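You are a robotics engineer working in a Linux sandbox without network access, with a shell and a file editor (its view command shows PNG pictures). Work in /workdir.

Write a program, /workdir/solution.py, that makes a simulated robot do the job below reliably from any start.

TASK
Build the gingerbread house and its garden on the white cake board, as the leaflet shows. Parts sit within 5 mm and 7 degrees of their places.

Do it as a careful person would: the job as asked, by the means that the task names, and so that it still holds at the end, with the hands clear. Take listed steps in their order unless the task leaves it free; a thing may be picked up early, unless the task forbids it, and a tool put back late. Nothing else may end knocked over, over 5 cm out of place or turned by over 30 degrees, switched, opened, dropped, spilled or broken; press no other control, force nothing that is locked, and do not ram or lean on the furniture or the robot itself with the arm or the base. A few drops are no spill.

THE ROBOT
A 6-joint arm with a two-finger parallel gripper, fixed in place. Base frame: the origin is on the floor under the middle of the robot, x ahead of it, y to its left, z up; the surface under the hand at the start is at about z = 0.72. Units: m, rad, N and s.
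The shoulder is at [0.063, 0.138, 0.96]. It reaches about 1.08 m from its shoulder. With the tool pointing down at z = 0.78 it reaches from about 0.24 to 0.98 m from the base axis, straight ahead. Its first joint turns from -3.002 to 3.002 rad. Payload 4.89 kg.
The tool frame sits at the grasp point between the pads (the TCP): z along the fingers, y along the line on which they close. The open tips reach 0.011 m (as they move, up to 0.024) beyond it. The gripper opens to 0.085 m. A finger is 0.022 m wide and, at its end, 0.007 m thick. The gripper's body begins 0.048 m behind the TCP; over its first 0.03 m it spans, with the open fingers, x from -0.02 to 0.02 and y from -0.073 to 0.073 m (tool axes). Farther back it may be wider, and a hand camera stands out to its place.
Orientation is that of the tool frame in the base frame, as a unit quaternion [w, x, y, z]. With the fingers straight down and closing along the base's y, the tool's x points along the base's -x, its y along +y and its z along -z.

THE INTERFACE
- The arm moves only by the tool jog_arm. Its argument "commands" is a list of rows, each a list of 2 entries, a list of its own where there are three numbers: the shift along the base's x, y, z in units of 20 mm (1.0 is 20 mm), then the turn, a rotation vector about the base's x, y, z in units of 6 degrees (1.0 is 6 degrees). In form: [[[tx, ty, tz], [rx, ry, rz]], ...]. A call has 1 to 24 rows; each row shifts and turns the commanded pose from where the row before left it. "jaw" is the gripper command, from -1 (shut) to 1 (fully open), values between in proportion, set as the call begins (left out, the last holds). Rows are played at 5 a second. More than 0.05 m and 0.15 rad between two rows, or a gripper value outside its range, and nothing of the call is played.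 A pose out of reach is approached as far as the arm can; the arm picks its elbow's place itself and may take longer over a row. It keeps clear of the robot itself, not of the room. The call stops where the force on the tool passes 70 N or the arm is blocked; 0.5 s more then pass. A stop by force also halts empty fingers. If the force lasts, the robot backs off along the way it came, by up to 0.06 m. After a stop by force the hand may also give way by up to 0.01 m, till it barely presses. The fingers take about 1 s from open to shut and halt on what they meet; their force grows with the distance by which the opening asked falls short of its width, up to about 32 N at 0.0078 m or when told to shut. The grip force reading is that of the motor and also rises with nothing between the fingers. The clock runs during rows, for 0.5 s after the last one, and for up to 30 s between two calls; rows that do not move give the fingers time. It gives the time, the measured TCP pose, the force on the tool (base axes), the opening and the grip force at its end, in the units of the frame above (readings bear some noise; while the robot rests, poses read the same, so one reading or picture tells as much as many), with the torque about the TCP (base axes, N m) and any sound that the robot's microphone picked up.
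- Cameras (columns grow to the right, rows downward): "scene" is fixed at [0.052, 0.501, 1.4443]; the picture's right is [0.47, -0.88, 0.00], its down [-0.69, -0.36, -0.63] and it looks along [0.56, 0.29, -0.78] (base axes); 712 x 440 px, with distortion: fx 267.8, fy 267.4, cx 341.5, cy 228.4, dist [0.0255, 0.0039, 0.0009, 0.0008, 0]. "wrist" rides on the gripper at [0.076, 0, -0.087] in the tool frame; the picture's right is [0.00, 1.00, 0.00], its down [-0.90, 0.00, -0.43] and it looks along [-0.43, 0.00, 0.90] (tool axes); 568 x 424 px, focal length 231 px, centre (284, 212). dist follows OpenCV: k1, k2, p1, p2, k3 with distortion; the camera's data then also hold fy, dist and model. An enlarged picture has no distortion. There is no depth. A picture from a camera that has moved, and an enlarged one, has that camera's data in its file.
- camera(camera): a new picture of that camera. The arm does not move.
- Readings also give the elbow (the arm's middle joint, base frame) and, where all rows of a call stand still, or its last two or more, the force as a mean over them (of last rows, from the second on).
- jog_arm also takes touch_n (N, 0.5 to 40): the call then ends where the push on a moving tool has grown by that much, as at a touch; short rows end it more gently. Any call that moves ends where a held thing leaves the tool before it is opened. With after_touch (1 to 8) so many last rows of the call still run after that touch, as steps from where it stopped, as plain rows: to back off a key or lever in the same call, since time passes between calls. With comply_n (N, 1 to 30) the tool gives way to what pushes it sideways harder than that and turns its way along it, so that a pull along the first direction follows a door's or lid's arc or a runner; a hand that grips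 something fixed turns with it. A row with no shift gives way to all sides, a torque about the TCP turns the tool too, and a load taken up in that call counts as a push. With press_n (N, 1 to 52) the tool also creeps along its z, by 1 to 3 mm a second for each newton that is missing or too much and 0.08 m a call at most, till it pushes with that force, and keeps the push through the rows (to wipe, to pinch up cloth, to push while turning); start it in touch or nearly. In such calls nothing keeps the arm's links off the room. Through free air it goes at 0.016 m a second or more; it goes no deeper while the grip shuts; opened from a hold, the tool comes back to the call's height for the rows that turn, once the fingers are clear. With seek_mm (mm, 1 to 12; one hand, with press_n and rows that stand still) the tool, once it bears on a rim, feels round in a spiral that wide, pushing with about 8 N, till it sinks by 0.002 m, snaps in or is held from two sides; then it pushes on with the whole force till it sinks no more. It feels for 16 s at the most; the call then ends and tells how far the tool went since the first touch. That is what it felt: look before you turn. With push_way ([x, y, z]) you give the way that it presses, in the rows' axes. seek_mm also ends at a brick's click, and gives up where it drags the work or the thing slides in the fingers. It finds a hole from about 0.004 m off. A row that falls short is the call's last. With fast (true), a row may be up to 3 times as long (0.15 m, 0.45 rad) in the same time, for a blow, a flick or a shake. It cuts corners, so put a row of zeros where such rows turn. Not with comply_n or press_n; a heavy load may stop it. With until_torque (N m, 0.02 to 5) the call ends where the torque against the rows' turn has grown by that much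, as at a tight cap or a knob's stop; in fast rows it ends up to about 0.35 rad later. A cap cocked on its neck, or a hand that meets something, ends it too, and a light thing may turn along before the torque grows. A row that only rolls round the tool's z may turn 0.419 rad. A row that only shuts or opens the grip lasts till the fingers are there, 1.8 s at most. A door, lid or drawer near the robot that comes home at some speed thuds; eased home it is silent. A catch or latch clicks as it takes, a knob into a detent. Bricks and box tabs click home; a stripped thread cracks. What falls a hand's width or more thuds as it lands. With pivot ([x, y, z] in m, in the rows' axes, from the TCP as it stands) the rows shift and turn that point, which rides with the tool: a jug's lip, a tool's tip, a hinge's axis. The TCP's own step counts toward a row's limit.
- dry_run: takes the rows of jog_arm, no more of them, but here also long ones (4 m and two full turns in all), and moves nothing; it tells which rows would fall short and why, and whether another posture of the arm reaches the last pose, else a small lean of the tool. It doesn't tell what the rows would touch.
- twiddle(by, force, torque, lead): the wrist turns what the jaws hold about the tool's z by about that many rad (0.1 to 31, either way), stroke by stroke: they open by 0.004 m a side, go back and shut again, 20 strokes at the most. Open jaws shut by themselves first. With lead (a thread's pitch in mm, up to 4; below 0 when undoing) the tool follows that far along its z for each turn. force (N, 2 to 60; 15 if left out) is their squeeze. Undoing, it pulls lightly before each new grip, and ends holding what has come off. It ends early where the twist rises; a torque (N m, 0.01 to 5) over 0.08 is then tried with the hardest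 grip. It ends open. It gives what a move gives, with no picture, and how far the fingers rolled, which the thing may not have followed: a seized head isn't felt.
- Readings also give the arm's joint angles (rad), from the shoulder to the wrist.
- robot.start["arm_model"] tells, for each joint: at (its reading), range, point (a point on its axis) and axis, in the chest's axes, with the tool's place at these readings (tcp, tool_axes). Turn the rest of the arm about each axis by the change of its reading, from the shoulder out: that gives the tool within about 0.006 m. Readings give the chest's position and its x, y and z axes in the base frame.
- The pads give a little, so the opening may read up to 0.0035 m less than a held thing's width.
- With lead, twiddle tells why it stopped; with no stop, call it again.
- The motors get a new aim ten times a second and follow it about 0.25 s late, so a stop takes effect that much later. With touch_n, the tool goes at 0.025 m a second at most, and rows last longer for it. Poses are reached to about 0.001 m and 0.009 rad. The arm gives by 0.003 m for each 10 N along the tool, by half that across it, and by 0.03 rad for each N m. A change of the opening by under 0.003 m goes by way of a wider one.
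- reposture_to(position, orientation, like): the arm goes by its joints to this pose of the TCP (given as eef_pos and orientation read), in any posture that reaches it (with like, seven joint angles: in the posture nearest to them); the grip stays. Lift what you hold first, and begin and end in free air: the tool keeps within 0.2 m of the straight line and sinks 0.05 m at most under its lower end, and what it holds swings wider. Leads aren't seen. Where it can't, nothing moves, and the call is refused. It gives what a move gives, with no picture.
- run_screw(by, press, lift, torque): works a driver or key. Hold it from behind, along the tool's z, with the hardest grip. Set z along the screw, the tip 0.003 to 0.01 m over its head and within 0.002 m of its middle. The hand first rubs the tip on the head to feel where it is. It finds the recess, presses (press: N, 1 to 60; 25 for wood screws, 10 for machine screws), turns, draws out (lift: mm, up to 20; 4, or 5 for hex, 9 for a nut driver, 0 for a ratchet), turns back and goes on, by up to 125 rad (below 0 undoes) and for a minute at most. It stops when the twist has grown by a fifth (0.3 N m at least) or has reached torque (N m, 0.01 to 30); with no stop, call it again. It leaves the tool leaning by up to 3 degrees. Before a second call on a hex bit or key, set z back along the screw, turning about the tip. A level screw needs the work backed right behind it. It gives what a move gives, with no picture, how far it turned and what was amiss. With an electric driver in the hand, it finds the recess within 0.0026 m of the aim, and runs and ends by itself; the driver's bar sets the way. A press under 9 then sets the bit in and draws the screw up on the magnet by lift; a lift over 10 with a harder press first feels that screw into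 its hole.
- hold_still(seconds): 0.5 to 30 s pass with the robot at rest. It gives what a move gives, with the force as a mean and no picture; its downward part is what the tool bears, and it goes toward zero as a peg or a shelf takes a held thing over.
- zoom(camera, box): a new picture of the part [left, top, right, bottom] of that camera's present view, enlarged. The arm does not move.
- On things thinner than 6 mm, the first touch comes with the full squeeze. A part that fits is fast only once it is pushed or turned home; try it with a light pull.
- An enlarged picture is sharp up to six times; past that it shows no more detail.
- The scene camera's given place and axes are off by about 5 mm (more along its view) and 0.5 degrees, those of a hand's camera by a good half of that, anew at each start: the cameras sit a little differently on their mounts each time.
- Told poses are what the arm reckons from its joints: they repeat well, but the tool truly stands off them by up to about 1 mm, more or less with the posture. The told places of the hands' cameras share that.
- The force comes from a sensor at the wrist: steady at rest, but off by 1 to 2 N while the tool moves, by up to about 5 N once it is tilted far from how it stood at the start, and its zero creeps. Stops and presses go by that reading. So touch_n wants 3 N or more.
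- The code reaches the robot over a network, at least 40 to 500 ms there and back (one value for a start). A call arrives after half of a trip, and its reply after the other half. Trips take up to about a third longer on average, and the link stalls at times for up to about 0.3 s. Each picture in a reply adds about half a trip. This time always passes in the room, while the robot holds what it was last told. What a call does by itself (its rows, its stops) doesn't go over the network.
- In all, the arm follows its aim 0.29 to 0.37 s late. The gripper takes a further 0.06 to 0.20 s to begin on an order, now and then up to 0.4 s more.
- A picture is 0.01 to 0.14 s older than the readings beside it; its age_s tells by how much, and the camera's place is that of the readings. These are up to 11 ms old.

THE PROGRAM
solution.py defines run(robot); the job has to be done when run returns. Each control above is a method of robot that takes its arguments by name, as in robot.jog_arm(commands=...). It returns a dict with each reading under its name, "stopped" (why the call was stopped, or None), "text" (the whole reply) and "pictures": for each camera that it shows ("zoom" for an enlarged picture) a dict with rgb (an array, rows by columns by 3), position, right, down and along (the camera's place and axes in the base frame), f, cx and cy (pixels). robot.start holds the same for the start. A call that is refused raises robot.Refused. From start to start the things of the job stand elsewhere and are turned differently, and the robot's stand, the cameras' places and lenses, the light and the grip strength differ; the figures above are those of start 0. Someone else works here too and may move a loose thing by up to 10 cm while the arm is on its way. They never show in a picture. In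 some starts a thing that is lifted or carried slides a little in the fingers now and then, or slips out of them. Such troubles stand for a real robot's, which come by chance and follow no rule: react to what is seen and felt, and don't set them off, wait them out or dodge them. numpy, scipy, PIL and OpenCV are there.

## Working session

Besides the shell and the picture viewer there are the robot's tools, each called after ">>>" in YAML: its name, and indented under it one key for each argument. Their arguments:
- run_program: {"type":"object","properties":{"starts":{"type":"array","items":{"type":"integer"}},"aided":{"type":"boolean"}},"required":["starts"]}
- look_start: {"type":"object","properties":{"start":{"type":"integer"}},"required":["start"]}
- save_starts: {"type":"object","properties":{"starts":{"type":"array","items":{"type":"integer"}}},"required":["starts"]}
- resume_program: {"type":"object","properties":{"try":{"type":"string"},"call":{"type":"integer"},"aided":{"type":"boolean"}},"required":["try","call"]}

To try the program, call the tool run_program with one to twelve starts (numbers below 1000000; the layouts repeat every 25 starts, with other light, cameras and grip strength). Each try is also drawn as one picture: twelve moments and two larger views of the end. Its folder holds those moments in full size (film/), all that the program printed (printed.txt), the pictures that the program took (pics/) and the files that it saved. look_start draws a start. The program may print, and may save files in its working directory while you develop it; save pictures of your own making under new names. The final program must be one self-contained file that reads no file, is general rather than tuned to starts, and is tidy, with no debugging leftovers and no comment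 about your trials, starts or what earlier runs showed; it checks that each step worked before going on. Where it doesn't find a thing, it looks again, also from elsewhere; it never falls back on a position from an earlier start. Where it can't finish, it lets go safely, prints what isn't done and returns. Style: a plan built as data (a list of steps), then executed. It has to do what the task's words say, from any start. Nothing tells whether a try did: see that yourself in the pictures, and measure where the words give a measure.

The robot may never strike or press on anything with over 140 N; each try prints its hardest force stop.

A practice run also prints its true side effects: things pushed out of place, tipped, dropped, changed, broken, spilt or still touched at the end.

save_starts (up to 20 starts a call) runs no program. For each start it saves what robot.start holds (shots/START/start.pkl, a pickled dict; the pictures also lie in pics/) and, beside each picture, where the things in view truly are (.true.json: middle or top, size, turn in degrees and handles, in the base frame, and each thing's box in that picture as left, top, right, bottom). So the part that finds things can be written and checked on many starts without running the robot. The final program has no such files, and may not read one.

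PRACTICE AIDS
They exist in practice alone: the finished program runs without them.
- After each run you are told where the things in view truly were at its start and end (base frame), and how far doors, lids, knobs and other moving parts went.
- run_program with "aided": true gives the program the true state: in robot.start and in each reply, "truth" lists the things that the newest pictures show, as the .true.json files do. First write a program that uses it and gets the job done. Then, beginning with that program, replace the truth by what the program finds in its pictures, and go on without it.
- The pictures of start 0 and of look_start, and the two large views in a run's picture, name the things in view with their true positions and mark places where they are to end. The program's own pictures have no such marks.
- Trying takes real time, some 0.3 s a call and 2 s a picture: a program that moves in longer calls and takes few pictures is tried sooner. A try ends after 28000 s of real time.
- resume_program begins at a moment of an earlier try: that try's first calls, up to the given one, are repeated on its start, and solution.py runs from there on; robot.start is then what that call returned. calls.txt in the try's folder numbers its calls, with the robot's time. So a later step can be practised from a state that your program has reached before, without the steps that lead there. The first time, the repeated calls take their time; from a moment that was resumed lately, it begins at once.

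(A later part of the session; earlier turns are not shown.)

```bash
cd /workdir/src; cat e_scene.py g_look.py
```

```text
# ---------------------------------------------------------------- what stands on the table

TABLE_TOP = 0.72


@dataclass(eq=False)
class Thing:
    shape: Shape
    pose: np.ndarray
    state: str = "loose"    # or "placed", "broken"

    @property
    def middle(self):
        return carry(self.pose, self.shape.body)

    @property
    def corners(self):
        return carry(self.pose, self.shape.corners)

    @property
    def upright(self):
        return self.pose[2, 2] > 0.9

    @property
    def standing(self):
        """Whether it is a biscuit on its edge."""
        return self.shape.flat and self.upright

    def gaps_to(self, other):
        return cKDTree(carry(other.pose, other.shape.cloud)).query(carry(self.pose, self.shape.sketch))[0]


def slab_gaps(thing, points):
    """How far points are from the box round a thing's first solid."""
    corners = thing.shape.solids[0].points
    beyond = abs(carry(inverse(thing.pose), points) - thing.shape.body) - np.ptp(corners, axis=0) / 2
    return np.linalg.norm(np.maximum(beyond, 0), axis=-1) + np.minimum(beyond.max(-1), 0)


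class Scene:
    """The table's height, the wall at its end, the boards and the leaflet (furniture), and the parts.

    Things that have not been found yet may stand up to clutter above the table.
    """

    def __init__(self):
        self.top, self.clutter, self.wall, self.furniture, self.parts = TABLE_TOP, LEAFLET.high, None, {}, []

    @property
    def board(self):
        return self.furniture[BOARD].pose

    @property
    def table(self):
        """A pose on the table under the cake board, with x along the row of boards and y away from the robot."""
        ahead = heading(self.board[:3, 3] - AXIS)
        if MAT in self.furniture:
            ahead += wrapped(4 * (heading(self.furniture[MAT].pose[:3, 1]) - ahead)) / 4
        return shift(*self.board[:2, 3], self.top) @ turn(0, 0, ahead - np.pi / 2)

    def missing(self, shape):
        return KIT[shape] - sum(part.shape is shape for part in self.parts)

    def loose(self, shape):
        return [part for part in self.parts if part.shape is shape and part.state == "loose"]

    def admits(self, thing):
        """Whether such a part is missing, and no other is known to be where it is."""
        return self.missing(thing.shape) and all((thing.gaps_to(part) < 4 * MM).mean() < 0.25 for part in self.parts)

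    def add(self, thing):
        """Notes a part; a smaller one that was thought to be there was only a piece of it."""
        self.parts = [part for part in self.parts if part.state != "loose" or (part.gaps_to(thing) < 4 * MM).mean() < 0.5]
        self.parts.append(thing)

    def move_board(self, pose):
        for part in self.parts:
            if part.state == "placed":
                part.pose = pose @ inverse(self.board) @ part.pose
        self.furniture[BOARD] = Thing(BOARD, pose)

    def ground(self, points):
        """The height above the table of the surface under each point."""
        heights = np.zeros(np.shape(points)[:-1])
        for shape, thing in self.furniture.items():
            if shape is not LEAFLET:
                size = np.ptp(shape.solids[0].points, axis=0)
                over = (abs(carry(inverse(thing.pose), points)[..., :2]) < size[:2] / 2).all(-1)
                heights = np.where(over, size[2], heights)
        return heights

    def hidden(self, view, but=None):
        """A mask of what the hand, the leaflet and the known parts cover; for one part, of what may mask it."""
        front, alike, margin = view.blank(), view.blank(), np.ones((5, 5), np.uint8)
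        for thing in (thing for thing in self.parts if thing is not but):
            outline = view.silhouette(thing.shape.solids, thing.pose)
            front |= outline & in_front(view, thing, but) if but and outline.any() else outline
            if but and thing.shape.colour == but.shape.colour:
                alike |= outline
        mask = cv2.dilate(front, margin) * COVERED | cv2.dilate(alike, margin) * ALIKE | view.hand
        leaflet = self.furniture.get(LEAFLET)
        if leaflet and not (but and carry(inverse(leaflet.pose), but.middle)[1] < 0):
            mask |= view.silhouette(LEAFLET.solids, leaflet.pose)
        return mask


def in_front(view, thing, other):
    """A mask that holds the pixels at which a thing is nearer to the camera than another."""
    own, others = (carry(inverse(view.pose) @ each.pose, each.shape.cloud) for each in (thing, other))
    pixels, mask = view.pixels(own), view.blank()
    beside = cKDTree(view.pixels(others)).query(pixels, 8)[1]
    radius = int(2.5 * MM * view.scale(thing.middle)) + 1
    for pixel in np.clip(pixels[own[:, 2] < others[beside, 2].min(1) + 2 * MM], -4000, 4000).astype(int):
        cv2.circle(mask, tuple(pixel), radius, 1, -1)
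    return mask


class Obstacles:
    """Measures how much room the robot has among the things of a scene."""

    def __init__(self, scene, but=None):
        self.scene = scene
        clouds = [carry(part.pose, part.shape.cloud) for part in scene.parts if part is not but]
        clouds += [carry(thing.pose, cloud) for thing in scene.furniture.values() for cloud in thing.shape.clouds[1:]]
        self.tree = cKDTree(np.vstack(clouds + [np.zeros((1, 3))]))

    def gaps(self, points, limit=0.1):
        gaps = self.tree.query(points, distance_upper_bound=limit)[0]
        gaps = np.minimum(gaps, points[:, 2] - self.scene.top)
        for thing in self.scene.furniture.values():
            gaps = np.minimum(gaps, slab_gaps(thing, points) - (8 * MM if thing.shape is LEAFLET else 0))
        if self.scene.wall is not None:
            gaps = np.minimum(gaps, -carry(inverse(self.scene.wall), points)[:, 0] - 5 * MM)
        return gaps

    def masked(self, thing, eye):
        """How much of a thing other things hide from an eye, from 0 to 1."""
        points = carry(thing.pose, thing.shape.sketch[:24])
        points = points[self.gaps(points, 0.01) > 3 * MM]
        rays = points[:, None] + unit(eye - points)[:, None] * np.arange(0.005, 0.15, 0.004)[:, None]
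        return (self.gaps(rays.reshape(-1, 3), 0.01) < 2.5 * MM).reshape(rays.shape[:2]).any(1).sum() / max(len(points), 1)

    def room(self, tool, opening, load=None, floor=0.0):
        """The least gap round the robot at a pose, with a load (points in the tool's frame); -1 out of reach.

        All that is lower than floor above the table counts as taken.
        """
        joints = joints_for(tool)
        if joints is None:
            return -1.0
        hand, chain = hand_balls(round(opening, 3)), skeleton(joints)[1]
        if load is not None:
            hand = np.vstack([hand, np.c_[load, np.zeros(len(load))]])
        centres, small = carry(tool, hand[:, :3]), hand[:, 3] < 15 * MM
        forearm = np.linspace(chain[1], chain[2], 9)
        links = np.vstack([forearm, np.linspace(chain[2], chain[3], 4), np.linspace(chain[3], chain[4], 3)])
        itself = np.linalg.norm(centres[~small, None] - forearm, axis=2).min(1) - hand[~small, 3] - 0.045
        column = np.linalg.norm(np.vstack([centres, chain[3:]])[:, :2] - AXIS[:2], axis=1) - 0.2
        return min((self.gaps(centres[small], 0.04) - hand[small, 3]).min(), itself.min(), column.min(),
                   (self.gaps(centres[~small]) - hand[~small, 3]).min(), self.gaps(links).min() - 0.06,
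                   (centres[:, 2] - hand[:, 3]).min() - self.scene.top - max(floor, self.scene.clutter))

    def clear(self, poses, opening, load=None, margin=0.0, floor=0.0):
        return all(self.room(pose, opening, load, floor) > margin for pose in poses[::5] + poses)

    def lift_to_clear(self, shape, pose):
        """How far a part has to be raised from a pose to stand free of everything."""
        points = carry(pose, shape.cloud)
        lifts = np.arange(0.15, -MM, -MM)
        return next((lift for lift in lifts if self.gaps(points + lift * UP, 0.01).min() < 1.5 * MM), 0.0)

    def climb(self, pose, height, opening, load, margin):
        """A pose at that height with a free, straight way to this one: right above it, else a little aside; or None."""
        margin, slant = min(self.room(pose, opening, load) - 2 * MM, margin), max(height - pose[2, 3], 0) / 4
        asides = [slant * level(heading(-pose[:3, 2]) + k * 45 * DEG) for k in (0, 1, -1, 2, -2, 3, -3, 4) if slant]
        tops = (raised(moved(pose, by), height) for by in [np.zeros(3)] + asides)
        return next((top for top in tops if self.clear(line(pose, top, 0.01), opening, load, margin)), None)

    def route(self, start, end, opening, load=None, margin=4 * MM):
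        """Poses that lead from start to end well clear of everything, over the top if need be; or None."""
        low = min(self.room(start, opening, load), self.room(end, opening, load), 0.014) - 2 * MM
        near = np.linalg.norm(step_between(start, end) / slack_of(130, 40)) < 1
        if near and low > 4 * MM and self.clear(line(start, end, 0.01), opening, load, low):
            return line(start, end, 0.025)
        for height in self.scene.top + np.arange(0.12, 0.42, 0.03):
            up, over = (self.climb(pose, height, opening, load, margin) for pose in (start, end))
            if up is None or over is None:
                return None
            if self.clear(sweep(up, over, 0.015, 0.08), opening, load, 3 * margin, 0.07):
                return line(start, up, 0.025) + sweep(up, over) + line(over, end, 0.025)
        return None


def raised(pose, height):
    """The pose lifted to a height, and drawn in as far as the arm's reach then demands."""
    if pose[2, 3] >= height:
        return pose
    inward = -level(heading(pose[:3, 3] - AXIS))
    options = [moved(pose, (height - pose[2, 3]) * UP + 0.02 * k * inward) for k in range(12)]
    return next((option for option in options if joints_for(option) is not None), options[0])


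# ---------------------------------------------------------------- looking round

def disc(middle, radius):
    return middle + np.c_[circle(radius, corners=8), np.zeros(8)]


class Surveyor:
    """Moves the hand about and keeps the scene up to date."""

    def __init__(self, robot):
        self.arm, self.scene = Arm(robot), Scene()
        self.fixed_camera, self.sweeps_left = robot.start["pictures"]["scene"], 4

    def travel(self, pose, load=None):
        obstacles, way = Obstacles(self.scene), (self.arm.aim, pose, self.arm.opening, load)
        route = obstacles.route(*way) or obstacles.route(*way, 2 * MM)
        if route is None:
            raise Trouble("no free way")
        if self.arm.follow(route):
            raise Trouble(self.arm.stopped)
        self.arm.trim()

    def look(self, point, radius=None, distance=0.4, bearing=None, dip=60 * DEG, thing=None):
        """A view of a point, enlarged to hold that radius: as nearly from the asked side as room and sight allow."""
        bearing = heading(point - AXIS) if bearing is None else bearing
        obstacles, others, options = Obstacles(self.scene), Obstacles(self.scene, thing), []
        for aside, steeper, farther in product((0, 20, -20, 45, -45, 75, -75, 110, -110), (0, -12, 12, 24), (1, 1.2, 1.5)):
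            pose = looking(point, distance * farther, bearing + aside * DEG, dip + steeper * DEG)
            cost = abs(aside) / 45 + abs(steeper) / 15 + (farther - 1) * 4
            if thing and joints_for(pose) is not None:
                cost += 6 * others.masked(thing, carry(pose, CAMERA[:3, 3]))
                cost += 3 * thing.standing * (1 - abs(level(bearing + aside * DEG) @ thing.pose[:3, 1]))
            options.append((cost, pose))
        for _, pose in sorted(options, key=lambda option: option[0]):
            if (min(obstacles.room(pose, opening, floor=0.05) for opening in (FULL_OPENING, self.arm.opening)) > 0.02
                    and obstacles.route(self.arm.aim, pose, self.arm.opening)):
                self.travel(pose)
                if self.arm.opening < FULL_OPENING - 5 * MM:
                    self.arm.grip(FULL_OPENING)
                if radius is None:
                    return self.arm.picture()
                return self.arm.picture(np.vstack([disc(point, radius), thing.corners if thing else point]))
        raise Trouble("no place to look from")

    def looks(self, *requests):
        """The views for those of the requests (arguments of look) that can be had."""
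        views = []
        for request in requests:
            with suppress(Trouble):
                views.append(self.look(*request))
        return views

    def first_sight_of_board(self):
        """Wide views, beginning where the fixed camera points, until one shows the cake board."""
        eye, along = np.array(self.fixed_camera["position"]), np.array(self.fixed_camera["along"])
        facing = heading(self.arm.pose[:3, 3] - AXIS)
        facing += np.clip(wrapped(heading(eye + along * (TABLE_TOP - eye[2]) / along[2] - AXIS) - facing), -30 * DEG, 30 * DEG)
        for aside, reach in ((0, 0.6), (20, 0.6), (-20, 0.6), (0, 0.75), (45, 0.6), (-35, 0.6), (75, 0.6)):
            point = AXIS + reach * level(facing + aside * DEG) + (TABLE_TOP + BOARD_THICK) * UP
            views = self.looks((point, None, 0.55, None, 65 * DEG))
            found = views and find_board(views, point, 0.5, np.arange(0, 360, 4) * DEG)
            if found:
                return found.pose
        raise Trouble("the cake board is not in sight")

    def survey(self):
        """Finds the cake board, calibrates the camera on it, and finds the furniture and the parts."""
        scene, lens = self.scene, self.arm.lens
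        scene.move_board(self.first_sight_of_board())
        middle = scene.board[:3, 3]
        ahead = heading(middle - AXIS)
        behind = frame(origin=middle) @ turn(0, 0, ahead - np.pi / 2)
        wide = self.looks(*[(carry(behind, (x, 0.16, 0)), None, 0.61, ahead, 52 * DEG) for x in (-0.2, 0, 0.2)])
        scene.move_board(fit_board(scene.board, wide, slack_of(5, (0.1, 0.1, 3)), (3, 1.5, 1)).pose)
        self.furnish(wide)
        scene.clutter = TRAY_THICK + GABLE.high + 0.01
        close = self.looks(*[(middle, 0.14, 0.28, ahead + aside * DEG, dip * DEG)
                             for aside, dip in ((60, 50), (30, 80), (0, 48), (-30, 80), (-60, 50))])
        sightings = {view: self.sight_board(view, {view: scene.hidden(view)}) for view in close + wide}
        sightings = {view: found.pose for view, found in sightings.items() if found}
        if len(sightings) < 4:
            raise Trouble("the cake board does not show well enough")
        board = calibrate(lens, sightings)
        scene.move_board(frame(origin=board[:3, 3]) @ turn(0, 0, heading(board[:3, 0])))
        scene.top = board[2, 3] - BOARD_THICK
        self.furnish(wide)
        for x, bearing in ((-0.25, 10), (0.25, -10), (0, 0)):
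            if len(scene.furniture) < 4 or scene.wall is None:
                wide += self.looks((carry(behind, (x, 0.05, 0)), 0.33, 0.52, ahead + bearing * DEG, 65 * DEG))
                self.furnish(wide)
        self.find_parts()
        scene.clutter = 0.0

    def follow_board(self, view, hidden, slack, reaches, span):
        """A fit of the cake board near where it was; the slots' floors can mislead it, so other starts are tried too."""
        board = self.scene.board
        board = patch_at(board[:3, 3], self.scene.top + BOARD_THICK) @ turn(0, 0, heading(board[:3, 0]))
        first = fit_board(board, [view], slack, reaches, hidden, True)
        starts = [board @ shift(x * span, y * span, 0) @ turn(0, 0, yaw * span / 0.12)
                  for x, y, yaw in product((0, -1, 1), repeat=3) if span and first.share < 0.85 and (x or y or yaw)]
        fits = [first] + [fit_board(start, [view], slack, reaches[-3:], hidden, True) for start in starts]
        return max(fits, key=lambda found: 1.12 * found.count + 3 if found is first else found.count)

    def sight_board(self, view, hidden):
        """The cake board in one view, even if it has been moved; or None."""
        found = self.follow_board(view, hidden, slack_of(4, (0.3, 0.3, 1.5)), (5, 3, 1.5, 0.7), 6 * MM)
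        if found.good(0.55, 25):
            return found
        return find_board([view], self.scene.board[:3, 3], 0.13, np.arange(0, 360, 3) * DEG, hidden)

    def furnish(self, views):
        """Finds the leaflet, the two parts boards and the wall in wide views."""
        scene = self.scene
        self.arm.lens.white = white_of(scene.board, views)
        scene.furniture = {BOARD: scene.furniture[BOARD]}
        hidden = {view: view.silhouette(BOARD.solids, scene.board, view.hand.copy()) for view in views}
        for shape in (LEAFLET, MAT, RACK):
            thing = find_leaflet(scene, views) if shape is LEAFLET else find_tray(shape, scene, views, hidden)
            if thing:
                scene.furniture[shape] = thing
                for view in views:
                    view.silhouette(shape.solids, thing.pose, hidden[view])
        scene.wall = find_wall(scene, views, hidden) if MAT in scene.furniture else None

    def find_parts(self):
        scene, table = self.scene, self.scene.table
        ahead = heading(table[:3, 1])
        stations = [(-0.3, 0.0, 25, 52), (-0.3, 0.0, -12, 50), (0.0, -0.06, 0, 68), (0.25, -0.04, -10, 62),
                    (0.42, -0.04, -35, 62), (0.44, 0.2, -20, 56), (0.2, 0.2, 5, 60)]
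        views = self.looks(*[(carry(table, (x, y, 0.02)), 0.2, 0.43, ahead + aside * DEG, dip * DEG) for x, y, aside, dip in stations])
        self.hunt(search(scene, views, table @ shift(0.05, 0.07, 0), (0.6, 0.36), 3 * MM, 0.6), KIT)

    def hunt(self, leads, shapes):
        """Looks closely at the leads, and then all over the table, till no part of those shapes is missing."""
        scene, tried = self.scene, []
        table = carry(scene.table, [(x, y, 0) for y in (-0.12, 0.06, 0.24) for x in (0.48, 0.3, 0.12, -0.06, -0.24, -0.42)])
        queue = [(point, 0.08) for point in leads[:6]] + [(point, 0.14) for point in table if self.sweeps_left > 0]
        while queue and any(scene.missing(shape) for shape in shapes):
            point, radius = queue.pop(0)
            self.sweeps_left -= (radius > 0.1) / len(table)
            if radius < 0.1 and any(np.linalg.norm(point - other) < 0.03 for other in tried):
                continue
            tried += [point] * (radius < 0.1)
            queue = [(lead, 0.08) for lead in self.search_round(point, radius)[:2] if len(tried) < 14] + queue

    def search_round(self, point, radius):
        """Looks at a spot from two sides for missing parts; returns the doubtful finds."""
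        point, ahead = np.r_[point[:2], self.scene.top + 0.02], heading(point - AXIS)
        views = self.looks(*[(point, radius, 0.16 + 1.2 * radius, ahead + aside * DEG, 55 * DEG) for aside in (30, -30)])
        return search(self.scene, views, patch_at(point, self.scene.top), (radius + 0.08,) * 2, 2.5 * MM, 0.52)

    def lose(self, thing):
        """Forgets where a part was and searches for it, first nearby."""
        self.scene.parts.remove(thing)
        self.hunt(self.search_round(thing.middle, 0.11 + thing.shape.radius / 2), [thing.shape])

    def sight(self, thing, slack, least):
        """Looks at a part from one side, if need be from two more; returns the best fit and its view.

        Round or fallen things are fitted to two views at once, as one leaves in doubt how they lie.
        """
        ahead, views, sightings = heading(thing.middle - AXIS), [], []
        at_once = 2 if thing.state == "loose" and (thing.shape.round or not thing.upright) else 1
        for aside, dip in ((0, 50), (55, 62), (-55, 62)):
            views.append(self.look(thing.middle, thing.shape.radius + 0.035, 0.19 + thing.shape.radius / 2,
                                   ahead + aside * DEG, dip * DEG, thing))
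            if len(views) >= at_once:
                found = refit(self.scene, thing, views[-at_once:], slack, (5, 3, 1.5, 0.6), guesses=other_poses(thing))
                sightings.append((found, views[-1]))
                if found.merit > least or found.sought > 20 and found.fill < 0.3:
                    break
        return max(sightings, key=lambda sighting: sighting[0].merit + 0.1 * sighting[0].fill)
```

```bash
cd /workdir/src; cat f_find.py
```

```text
# ---------------------------------------------------------------- searching pictures for things

class Field:
    """How strongly pictures show a colour at the points over a level patch of the table."""

    def __init__(self, views, colour, patch, half, step, hidden=None, ground=None):
        self.step, self.layers, self.slices = step, {}, {}
        self.unknown = {"pale": 0.5, "white": 0.5, "dark": 0.1}.get(colour, 0.2)
        self.size = tuple(int(2 * length / step) + 1 for length in half)
        self.corner = patch @ shift(-half[0], -half[1], 0)
        self.images = {}
        for view in views:
            scale = view.scale(view.on_plane(view.size / 2, patch[2, 3]))
            weight = 1 - (hidden[view] if hidden else view.hand).astype(np.float32)
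            image = np.dstack([view.shows(colour, scale) * weight, weight]) * np.float32(scale * MM)
            self.images[view] = cv2.GaussianBlur(image, (0, 0), max(0.4 * step * scale, 0.3))
        cells = np.stack(np.meshgrid(*map(np.arange, self.size), [0]), -1)[:, :, 0]
        self.places = carry(self.corner, cells * step)
        self.floors = np.round(ground(self.places) / step).astype(int) if ground else np.zeros(cells.shape[:2], int)

    def slice(self, height):
        if height not in self.slices:
            total = np.zeros(self.size[::-1] + (2,), np.float32)
            for view, image in self.images.items():
                local = inverse(view.pose) @ self.corner
                lens = np.array([[view.f, 0, view.centre[0] - 0.5], [0, view.f, view.centre[1] - 0.5], [0, 0, 1]])
                plane = np.c_[local[:3, :2] * self.step, local[:3, 3] + local[:3, 2] * height * self.step]
                total += cv2.warpPerspective(image, lens @ plane, self.size, flags=cv2.INTER_LINEAR | cv2.WARP_INVERSE_MAP)
            self.slices[height] = (total[..., 0] + 0.05 * self.unknown) / (total[..., 1] + 0.05)
        return self.slices[height]

    def layer(self, height):
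        """The values so many steps above the ground."""
        if height not in self.layers:
            self.layers[height] = sum(self.slice(height + floor) * (self.floors == floor)
                                      for floor in np.unique(self.floors)).astype(np.float32)
        return self.layers[height]

    def scan(self, inside, outside, yaws, count=1, allowed=True, apart=0.012):
        """The best level poses for a pattern of points that should show the colour and points that should not."""
        points = np.vstack([inside, outside])
        weights = np.r_[np.full(len(inside), 1 / len(inside)), np.full(len(outside), -1 / len(outside))]
        pad = int(np.linalg.norm(points[:, :2], axis=1).max() / self.step) + 2
        heights = np.round(points[:, 2] / self.step).astype(int)
        layers = {k: np.pad(self.layer(k), pad, constant_values=self.unknown) for k in set(heights)}
        wide, deep = self.size
        best, best_yaw = np.full((deep, wide), -1, np.float32), np.zeros((deep, wide), np.float32)
        for yaw in yaws:
            cells = np.round(carry(turn(0, 0, yaw), points)[:, :2] / self.step).astype(int) + pad
            total = np.zeros((deep, wide), np.float32)
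            for (i, j), k, weight in zip(cells, heights, weights):
                cv2.scaleAdd(layers[k][j:j + deep, i:i + wide], weight, total, total)
            best_yaw[total > best] = yaw
            best = np.maximum(best, total)
        best = np.where(allowed, best, -1).astype(np.float32)
        rows, columns = np.nonzero(best == cv2.dilate(best, np.ones((2 * int(apart / self.step) + 1,) * 2, np.uint8)))
        peaks = [(rows[k], columns[k]) for k in np.argsort(-best[rows, columns])[:count]]
        return [(best[j, i], self.corner @ shift(*self.step * np.array([i, j, self.floors[j, i]])) @ turn(0, 0, best_yaw[j, i]))
                for j, i in peaks]


def along(outline, gap, z=0.0):
    """Points all round an outline (mm), in metres."""
    sides = zip(outline, np.roll(outline, -1, 0))
    points = np.vstack([np.linspace(a, b, int(np.linalg.norm(b - a) / gap) + 1, endpoint=False) for a, b in sides])
    return np.c_[points, np.full(len(points), z)] * MM


def patch_at(point, z):
    return shift(point[0], point[1], z)


def find_board(views, near, span, yaws, hidden=None):
    """The cake board by the pattern of its slots, within span of a point of its top; or None."""
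    field = Field(views, "dark", patch_at(near, near[2]), (span + 0.17, span + 0.17), 3 * MM, hidden)
    slots = np.vstack([along(inset(slot, 3.3), 12) for slot in SLOTS])
    plain = np.vstack([along(inset(slot, -6), 16) for slot in SLOTS] + [along(inset(BOARD_EDGE, 8), 30)])
    plain = plain[cKDTree(slots).query(plain)[0] > 8 * MM]
    allowed = np.linalg.norm(field.places - near, axis=2) < span
    fits = [fit_board(pose, views, slack_of(5, (1, 1, 3)), (3, 3, 1.5, 0.7), hidden)
            for score, pose in field.scan(scattered(slots, 50), scattered(plain, 70), yaws, 3, allowed) if score > 0.15]
    return max((found for found in fits if found.good(0.55, 40)), key=lambda found: found.count, default=None)


def white_of(board, views):
    spots = carry(board, along(inset(BOARD_EDGE, 9), 10))
    tints = [tint_of(view.read(cv2.blur(view.rgb, (5, 5)), view.project(spots)[None])[0][
                         view.at(view.hand, view.project(spots)) == 0]) for view in views]
    return np.median(np.vstack(tints), axis=0)


def calibrate(lens, sightings):
    """Sets the camera's seat so that all views agree on the board; returns its pose. sightings: view -> board's pose."""
    marks = [m for view, pose in sightings.items() for m in board_marks(view, pose, 2.5, view.hand)]
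    first, units = next(iter(sightings.values())), slack_of(3, 0.3)

    def misfits(steps):
        lens.seat = nudged(np.eye(4), steps[:6] * units)
        board = nudged(first, steps[6:] * units)
        return np.concatenate([0.15 * m.weights * m.errors(board) for m in marks] + [0.3 * steps[:6], steps[9:11]])

    steps = least_squares(misfits, np.zeros(12)).x
    steps = least_squares(misfits, steps, loss="soft_l1", f_scale=0.1).x
    misfits(steps)
    return nudged(first, steps[6:] * units)


def find_tray(shape, scene, views, hidden):
    """A parts board by its outline, and its way round by the dark grooves between its rails; or None."""
    patch = patch_at(scene.board[:3, 3], scene.top + TRAY_THICK)
    grooves = down_the_middle(GROOVES[shape], 12) + RAIL_HIGH / 2 * UP
    ridges = np.vstack([grooves + (0, side, 0) for side in (-8 * MM, 8 * MM)]) + RAIL_HIGH / 2 * UP
    rims = [along(inset(TRAY_EDGE, by), 20) for by in (7, -8)]
    roofs = {view: (view.shows("brown", view.scale(patch[:3, 3])) > 0.5) * (shape is MAT) for view in views}
    bare = {view: hidden[view] | cv2.dilate(roofs[view].astype(np.uint8), np.ones((5, 5))) for view in views}
    best, most = None, 0.0
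    for colour in ("mat",) if shape is MAT else ("white", "pale"):
        field = Field(views, colour, patch, (0.7, 0.7), 6 * MM, hidden)
        free = (np.linalg.norm(field.places - patch[:3, 3], axis=2) < 0.5) & (scene.ground(field.places) == 0)
        for _, rough in field.scan(*rims, np.arange(0, np.pi, 3 * DEG), 4, free, 0.05):
            dark = Field(views, "dark", rough, (0.23, 0.23), 2 * MM, bare)
            away = np.linalg.norm(dark.places - rough[:3, 3], axis=2)
            for span, quarter in product((0.012, 0.09), range(4)):
                score, pose = dark.scan(grooves, ridges, (90 * quarter + np.array([-2, 0, 2])) * DEG, 1, away < span)[0]
                found = fit_shape(shape, pose, views, slack_of((10, 10, 0.3), (0.1, 0.1, 3)), (14, 8, 4, 2), hidden)
                if found.good(0.35, 60) and (score + 0.05) * found.share ** 2 > most:
                    best, most = Thing(shape, found.pose), (score + 0.05) * found.share ** 2
    return best


def landmarks(first, second):
    """The points in space at which two views show the same mark."""
    sift, found = cv2.SIFT_create(contrastThreshold=0.02), []
    for view in (first, second):
        grey = np.clip(view.rgb.mean(2) * 110 / np.median(view.rgb[view.hand == 0]), 0, 255).astype(np.uint8)
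        found.append(sift.detectAndCompute(grey, 1 - view.hand))
    pairs = cv2.BFMatcher(crossCheck=True).match(found[0][1], found[1][1])
    pixels = np.array([(found[0][0][pair.queryIdx].pt, found[1][0][pair.trainIdx].pt) for pair in pairs]) + 0.25
    a, b = first.rays(pixels[:, 0]), second.rays(pixels[:, 1])
    between, normal = second.pose[:3, 3] - first.pose[:3, 3], np.cross(a, b)
    depth = (np.cross(between, b) * normal).sum(1) / (normal ** 2).sum(1)
    return (first.pose[:3, 3] + depth[:, None] * a)[(abs(unit(normal) @ between) < 3 * MM) & (depth > 0)]


def find_leaflet(scene, views):
    """The leaflet by its print: the only marks that lie in a leaning plane behind the cake board."""
    patch = patch_at(scene.board[:3, 3], scene.top) @ turn(0, 0, heading(scene.board[:3, 3] - AXIS) - np.pi / 2)
    points = carry(inverse(patch), np.vstack([landmarks(*pair) for pair in combinations(views, 2)]))
    points = points[(abs(points - (0, 0.35, 0.15)) < (0.5, 0.3, 0.13)).all(1)]
    best, on_it = None, points[:0]
    for yaw in np.arange(-45, 45) * DEG:
        plane = turn(0, 0, yaw) @ turn(-LEAFLET_LEAN, 0, 0)
        depths = points @ plane[:3, 1]
        for near in abs(depths[:, None] - depths[::4]).T < 5 * MM:
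            if near.sum() > len(on_it):
                best, on_it = plane, points[near]
    if len(on_it) < 25:
        return None
    local = carry(inverse(best), on_it)
    depth = local[:, 1].mean() + 2 * MM
    across = np.sort(local[:, 0])
    counts = np.searchsorted(across, across + 0.41) - np.arange(len(across))
    middle = (across[counts.argmax()] + across[counts.argmax() + counts.max() - 1]) / 2
    return Thing(LEAFLET, patch @ best @ shift(middle, depth, depth * np.tan(LEAFLET_LEAN)))


def find_wall(scene, views, hidden):
    """Where the table top ends beyond the pink board, as a pose whose x points into the wall."""
    mat = scene.furniture[MAT].pose
    outward = heading(mat[:3, 3] - scene.board[:3, 3])
    yaw = min((heading(mat[:3, 0]) + k * np.pi / 2 for k in range(4)), key=lambda angle: abs(wrapped(angle - outward)))
    patch = patch_at(mat[:3, 3], scene.top) @ turn(0, 0, yaw)
    field = Field(views, "pale", patch @ shift(0.4, 0, 0), (0.3, 0.3), 4 * MM, hidden)
    beyond = np.array([(x, y, 0) for x in (0.005, 0.012, 0.02) for y in np.linspace(-0.16, 0.16, 17)])
    ahead = carry(inverse(patch), field.places)
    score, pose = field.scan(beyond, beyond * (-1, 1, 1), np.arange(-6, 7) * DEG, 1, (ahead[..., 0] > 0.15) & (abs(ahead[..., 1]) < 0.005))[0]
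    return pose if score > 0.04 else None


@lru_cache(maxsize=None)
def pattern(shape, rest):
    """The colour that a resting shape shows from above, points on that part of it, and points in the air round it."""
    pose = resting(shape, RESTS[shape][rest][0])
    solid = int(shape is CHIMNEY and rest == 0)
    cloud = carry(pose, shape.clouds[solid])
    body = cloud.mean(0) + 0.85 * (cloud - cloud.mean(0))
    planes = ConvexHull(carry(pose, shape.solids[solid].points)).equations
    box = np.stack(np.meshgrid(*[np.arange(a - 0.016, b + 0.017, 3 * MM) for a, b in zip(body.min(0), body.max(0))]), -1)
    box = box.reshape(-1, 3)
    outside = (box @ planes[:, :3].T + planes[:, 3]).max(1)
    abreast = (box[:, 2] > max(cloud[:, 2].min(), 0)) & (box[:, 2] < body[:, 2].max() + (1 if solid else 8) * MM)
    count = 20 if shape.radius < 0.015 or shape is LOLLIPOP else 40
    return shape.solids[solid].colour, scattered(body, count), scattered(box[abreast & (abs(outside - 6 * MM) < 2 * MM)], count)


def with_stick(pose, views, hidden):
    """A lollipop's pose with its ball fitted, and turned to where the pictures show its stick."""
    def marker(view, trial, reach):
        return outline_marks(view, LOLLIPOP.solids[:1], trial, reach, hidden[view])

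    about = frame(origin=carry(pose, LOLLIPOP.body))
    ball = carry(fit(pose, views, marker, slack_of(5, 0.01), np.array([5, 2.5, 1]) * MM, about).pose, LOLLIPOP.body)
    ways = np.array([np.cos(rise) * level(bearing) + np.sin(rise) * UP for rise in np.arange(-32, 21, 4) * DEG
                     for bearing in np.arange(0, 360, 3) * DEG])
    points = ball + ways[:, None] * np.linspace(16, 58, 15)[:, None] * MM
    total, seen = 0, 0
    for view in views:
        width, pixels = view.scale(ball) * MM, view.project(points)
        logs = np.log(cv2.GaussianBlur(view.rgb, (0, 0), max(width, 0.5)) + 5)
        aside = unit(pixels[:, -1:] - pixels[:, :1])[..., ::-1] * [-1, 1] * 5.5 * width
        ridge = np.minimum(*[(view.read(logs, pixels) - view.read(logs, pixels + k * aside))[..., 1:].mean(-1) for k in (-1, 1)])
        shown = (view.at(hidden[view], pixels) == 0) & (np.linalg.norm(pixels - view.project(ball), axis=-1) > 14 * width)
        total, seen = total + (np.clip(ridge, -0.1, 0.3) * shown).sum(1), seen + shown.sum(1)
    return frame(origin=ball) @ swing(UP, -ways[(total / (seen + 10)).argmax()]) @ shift(*-LOLLIPOP.body)


def floor_under(scene, thing):
    """The height below which a standing part is hidden by the rails or the slot that it stands in."""
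    ground = scene.ground(thing.middle)
    if ground > TRAY_THICK:
        return scene.top + ground + (MM if thing.upright else -0.01)
    return scene.top + ground + RAIL_HIGH + 3 * MM if thing.standing else -np.inf


def fill_of(shape, pose, views, hidden, floor):
    """How much of a shape's body shows in its colour at a pose, from 0 to 1."""
    body = carry(pose, shape.body + 0.8 * (shape.flesh - shape.body))
    fills = [np.zeros(0)]
    for view in views:
        pixels = view.project(body[body[:, 2] > floor])
        pixels = pixels[view.at(view.silhouette(shape.solids[1:], pose, hidden[view] & COVERED), pixels) == 0]
        if len(pixels):
            colours = view.read(cv2.blur(view.rgb, (3, 3)), pixels[None])[0]
            fills.append(softly(view.lens.kinship(colours, shape.colour) + 0.05, 0.04))
    fills = np.concatenate(fills)
    return min(fills.sum() / (len(fills) + 2) / (0.7 if shape.flat or shape is ROOF else 0.85), 1)


def refit(scene, thing, views, slack, reaches, hidden=None, guesses=()):
    """The best fit of a thing's outline to pictures, begun at its pose and at the guesses.

    The slack of an upright thing goes by its own axes.
    """
    shape, floor, favour = thing.shape, floor_under(scene, thing), 0.1 * (thing.standing or thing.state == "placed")
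    hidden = hidden or {view: scene.hidden(view, thing) for view in views}
    about = frame(thing.pose[:3, :3] if thing.upright else None, thing.middle)
    starts = [(thing.pose, reaches[-2:])] * bool(len(guesses)) + [(pose, reaches) for pose in (thing.pose, *guesses)]
    fits = [fit_shape(shape, pose, views, slack, each, hidden, floor, about) for pose, each in starts]
    for found in fits:
        found.fill = fill_of(shape, found.pose, views, hidden, floor)
    bonuses = [favour * (pose is thing.pose) for pose, _ in starts]
    return max(zip(fits, bonuses), key=lambda pair: pair[0].merit + 0.01 * pair[0].fill + pair[1])[0]


def end_for_end(thing):
    """The pose in which a chimney or a gumdrop would fill the same room the other way round."""
    if thing.shape is CHIMNEY or thing.shape in GUMDROPS.values():
        return [pivoted(thing.pose, thing.shape.middle, turn(0, np.pi, 0))]
    return []


def other_poses(thing):
    """Poses that a thing may have come to, and to which a fit from its own would not find the way."""
    pose, half = thing.pose, thing.shape.half_base
    if thing.standing and thing.state == "placed":
        return ([pivoted(pose, (end * half, 0, 0), turn(0, end * rise * MM / (2 * half), 0))
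                 for end in (-1, 1) for rise in (7, 14)] + [moved(pose, rise * MM * UP) for rise in (7, 14, 26)])
    if thing.standing:
        return [pose @ turn(lean * DEG, 0, 0) for lean in (-9, 9)]
    if thing.shape in GUMDROPS.values():
        under = patch_at(thing.middle, thing.corners[:, 2].min())
        return [under] + [under @ turn(0, 0, yaw * DEG) @ resting(thing.shape, ON_SIDE) for yaw in range(0, 360, 45)]
    return end_for_end(thing)


SLIDES = np.stack(np.meshgrid(np.arange(-3, 3.1, 0.3) * MM, np.arange(-6, 19, 0.3) * MM, np.arange(-12, 12.1, 0.3) * DEG), -1)
SLIDES = SLIDES.reshape(-1, 3).astype(np.float32)       # along the pads, out of the fingers, and round between them


def corners_in_sight(outline, eye):
    """Which corners of a biscuit's outline (x, z) an eye in its plane can see."""
    contour, shares = (outline / MM).astype(np.float32), np.linspace(0.02, 0.7, 60)[:, None]
    return np.array([all(cv2.pointPolygonTest(contour, tuple(point / MM), False) < 0
                         for point in corner + shares * (eye - corner)) for corner in outline])


def edge_steps(view, colour, pixels, scale, covered):
    """For every half row of a strip through those pixels: how surely the colour begins there, how surely it ends,
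    how surely there is a crease, and how much of another colour the strip has had up to there."""
    rows, pixels = np.arange(0, view.size[1], 0.5), pixels[pixels[:, 1].argsort()]
    columns = np.interp(rows, pixels[:, 1], pixels[:, 0]) + np.linspace(-1, 1, 9)[:, None] * MM * scale
    strip = np.stack(np.broadcast_arrays(columns, rows), -1)
    profile = view.read(view.rgb, strip).mean(0)
    smooth = gaussian_filter1d(profile, 1.6, axis=0)
    slope, light = np.linalg.norm(gaussian_filter1d(profile, 1.6, axis=0, order=1), axis=1), smooth.mean(1)
    steps = slope / (maximum_filter1d(slope, 7) + 1e-9) * np.clip((slope - 0.5) / (light + 25) / 0.012, 0, 1)
    leeway, border = 2 * int(MM * scale) + 1, abs(rows - rows.mean()) > rows.mean() - 4
    unseen = maximum_filter1d(view.at(covered, strip[4]), 3 * leeway) > 0
    usual = np.percentile(light[(rows > pixels[0, 1]) & (rows < pixels[-1, 1]) | border], 65)
    kin = np.maximum(softly(view.lens.kinship(smooth, colour) + 0.02, 0.04), np.clip(2 - 4 * light / usual, 0, 1))
    begins, ends = (steps * (0.3 + 0.7 * np.roll(kin, -inward)) * (1 - 0.6 * np.roll(kin, inward)) for inward in (5, -5))
    foreign = (kin < 0.4) & (light > 1.15 * usual) & ~unseen
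    return [np.select([border, unseen], [0.25, 0.6], maximum_filter1d(each, width))
            for each, width in ((begins, 1), (ends, leeway), (steps, leeway))] + [np.cumsum(foreign)]


def slide_of(thing, view, about, hidden, bumped):
    """How a biscuit has slid and turned between the pads, by where its corners show along its edge."""
    outline = thing.shape.solids[0].points.reshape(4, -1, 3)[1] * (1, 0, 1)
    seen = corners_in_sight(outline[:, ::2], carry(inverse(thing.pose), view.pose[:3, 3])[::2])
    pixels = view.project(carry(thing.pose, outline[seen]))
    begins, ends, crease, foreign = edge_steps(view, thing.shape.colour, pixels, view.scale(thing.middle), hidden & ~view.hand)
    x, y, z = carry(inverse(about) @ thing.pose, outline).T.astype(np.float32)[..., None]
    cos, sin = np.cos(SLIDES[:, 2]), np.sin(SLIDES[:, 2])
    x, z = x * cos + z * sin + SLIDES[:, 0], z * cos - x * sin + SLIDES[:, 1]
    down, depth = (a * x + b * y + c * z + d for a, b, c, d in (inverse(view.pose) @ about)[1:3].astype(np.float32))
    rows = np.clip(2 * (view.centre[1] + view.f * down / depth) + 0.5, 4, len(ends) - 5).astype(int)
    top, bottom, between = rows.min(0), rows.max(0), rows[seen][pixels[:, 1].argsort()[1:-1]]
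    score = begins[top] + ends[bottom] + 0.7 * crease[between].sum(0) / max(len(between), 1) ** 0.7
    score -= 0.3 * np.log1p(foreign[bottom - 4] - foreign[top + 4])
    score -= 0.1 * np.log1p((SLIDES / (0.8 * MM, 2 * MM, (2 if bumped else 0.5) * DEG)) ** 2).sum(1)
    still = (abs(SLIDES) < (1.6 * MM, 0.4 * MM, 0.4 * DEG)).all(1)
    along, out, angle = SLIDES[score.argmax()] * (score.max() > score[still].max() + (0.3 if bumped else 0.55))
    return shift(along, 0, out) @ turn(0, angle, 0)


def fit_held(scene, thing, pinch, view, doubt):
    """A fit of the thing in the fingers; the doubt is "fresh" after the grasp, "bumped" after a touch, or "slight"."""
    shape, hidden, play = thing.shape, {view: scene.hidden(view, thing)}, pinch.play
    about = frame(view.tool[:3, :3], carry(thing.pose, pinch.spots.mean(0)))

    def fitted(shifts, turns, reaches, change=np.eye(4)):
        start = about @ change @ inverse(about) @ thing.pose
        return fit_shape(shape, start, [view], slack_of(shifts, turns), reaches, hidden, about=about)

    if shape.flat and not pinch.edgewise:
        slide = slide_of(thing, view, about, hidden[view], doubt == "bumped")
        slack = ((2, 1, 0.4), (0.15, 0.15, 1)) if doubt == "fresh" else ((0.7, 0.4, 0.3), (0.1, 0.1, 0.4))
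        slid, stayed = (fitted(*slack, (2, 1, 0.4), change) for change in (slide, np.eye(4)))
        return stayed if stayed.count > 1.25 * slid.count else slid
    if doubt == "slight":
        found = fitted((0.7, 0.4, 0.3), (play / 2, 1, play / 2), (2, 1, 0.4))
        if found.good(0.7, 8):
            return found
    if shape is LOLLIPOP:
        aside = unit(np.cross([0, 1, 0], about[:3, :3].T @ thing.pose[:3, 2]))
        fits = [fitted((1, 0.6, 1), play, (4, 2, 1, 0.5), turn(0, pitch * DEG, 0) @ turn(*aside * yaw * DEG))
                for pitch in (0, -9, 9, -18, 18, -30, 30) for yaw in (0, -4, 4, -8, 8, -13, 13)]
    else:
        fits = [fitted((2, 0.6, 2), (play, 4, play), reaches) for reaches in ((2, 1, 0.4), (4, 2, 1, 0.4), (8, 6, 4, 2, 1, 0.4))]
    return max(fits, key=lambda found: 2 * found.count - found.sought + 3 * (found is fits[0]))


def candidates(scene, shape, views, patch, half, step, count):
    """Things of a shape that the pictures may show over a patch, each with its merit."""
    hidden = {view: scene.hidden(view) for view in views}
    fields = {colour: Field(views, colour, patch, half, step, hidden, scene.ground)
              for colour in {pattern(shape, rest)[0] for rest in range(len(RESTS[shape]))}}
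    for rest, (tipped, period) in enumerate(RESTS[shape]):
        colour, inside, outside = pattern(shape, rest)
        field, apart = fields[colour], max(0.012, 0.4 * shape.radius)
        yaws = np.arange(0, period, (7.5 if shape.radius > 0.03 else 15) * DEG) if period and shape is not LOLLIPOP else [0]
        peaks = field.scan(inside, outside, yaws, count, apart=apart)
        for tray in (tray for tray in GROOVES if tray in scene.furniture and shape.flat and rest == 0):
            local = inverse(patch) @ scene.furniture[tray].pose
            grooves = cKDTree(carry(patch @ local, down_the_middle(GROOVES[tray], 3))[:, :2])
            peaks += field.scan(inside, outside, [heading(local[:3, 0])], count, grooves.query(field.places[..., :2])[0] < 5 * MM, apart)
        for score, place in peaks:
            thing = Thing(shape, place @ resting(shape, tipped))
            near = [view for view in views if view.holds(thing.middle)]
            if score > 0.1 and near:
                if shape is LOLLIPOP:
                    thing.pose = with_stick(thing.pose, near, hidden)
                slack = slack_of((5, 5, 3), (1, 1, 12) if thing.standing else (3, 3, 12))
                found = refit(scene, thing, near, slack, (5, 4, 2, 1, 0.6), hidden, end_for_end(thing) * bool(rest))
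                yield found.merit * (1 if len(near) > 1 else 0.75), Thing(shape, found.pose)


def search(scene, views, patch, half, step, least):
    """Adds to the scene those of its missing parts that the pictures surely show over a patch.

    Returns the points at which they may show others, the likeliest first.
    """
    finds, known = [], None
    for sure in (0.75, least, least):
        if known == scene.parts:
            break
        known = list(scene.parts) if sure == least else None
        finds = sorted((find for shape in KIT if scene.missing(shape)
                        for find in candidates(scene, shape, views, patch, half, step, 2 * scene.missing(shape) + 2)),
                       key=lambda find: -find[0] - 2 * find[1].shape.radius)
        for merit, thing in finds:
            if merit > sure and scene.admits(thing):
                scene.add(thing)
    return [thing.middle for merit, thing in finds if merit > 0.3 and scene.admits(thing)]
```

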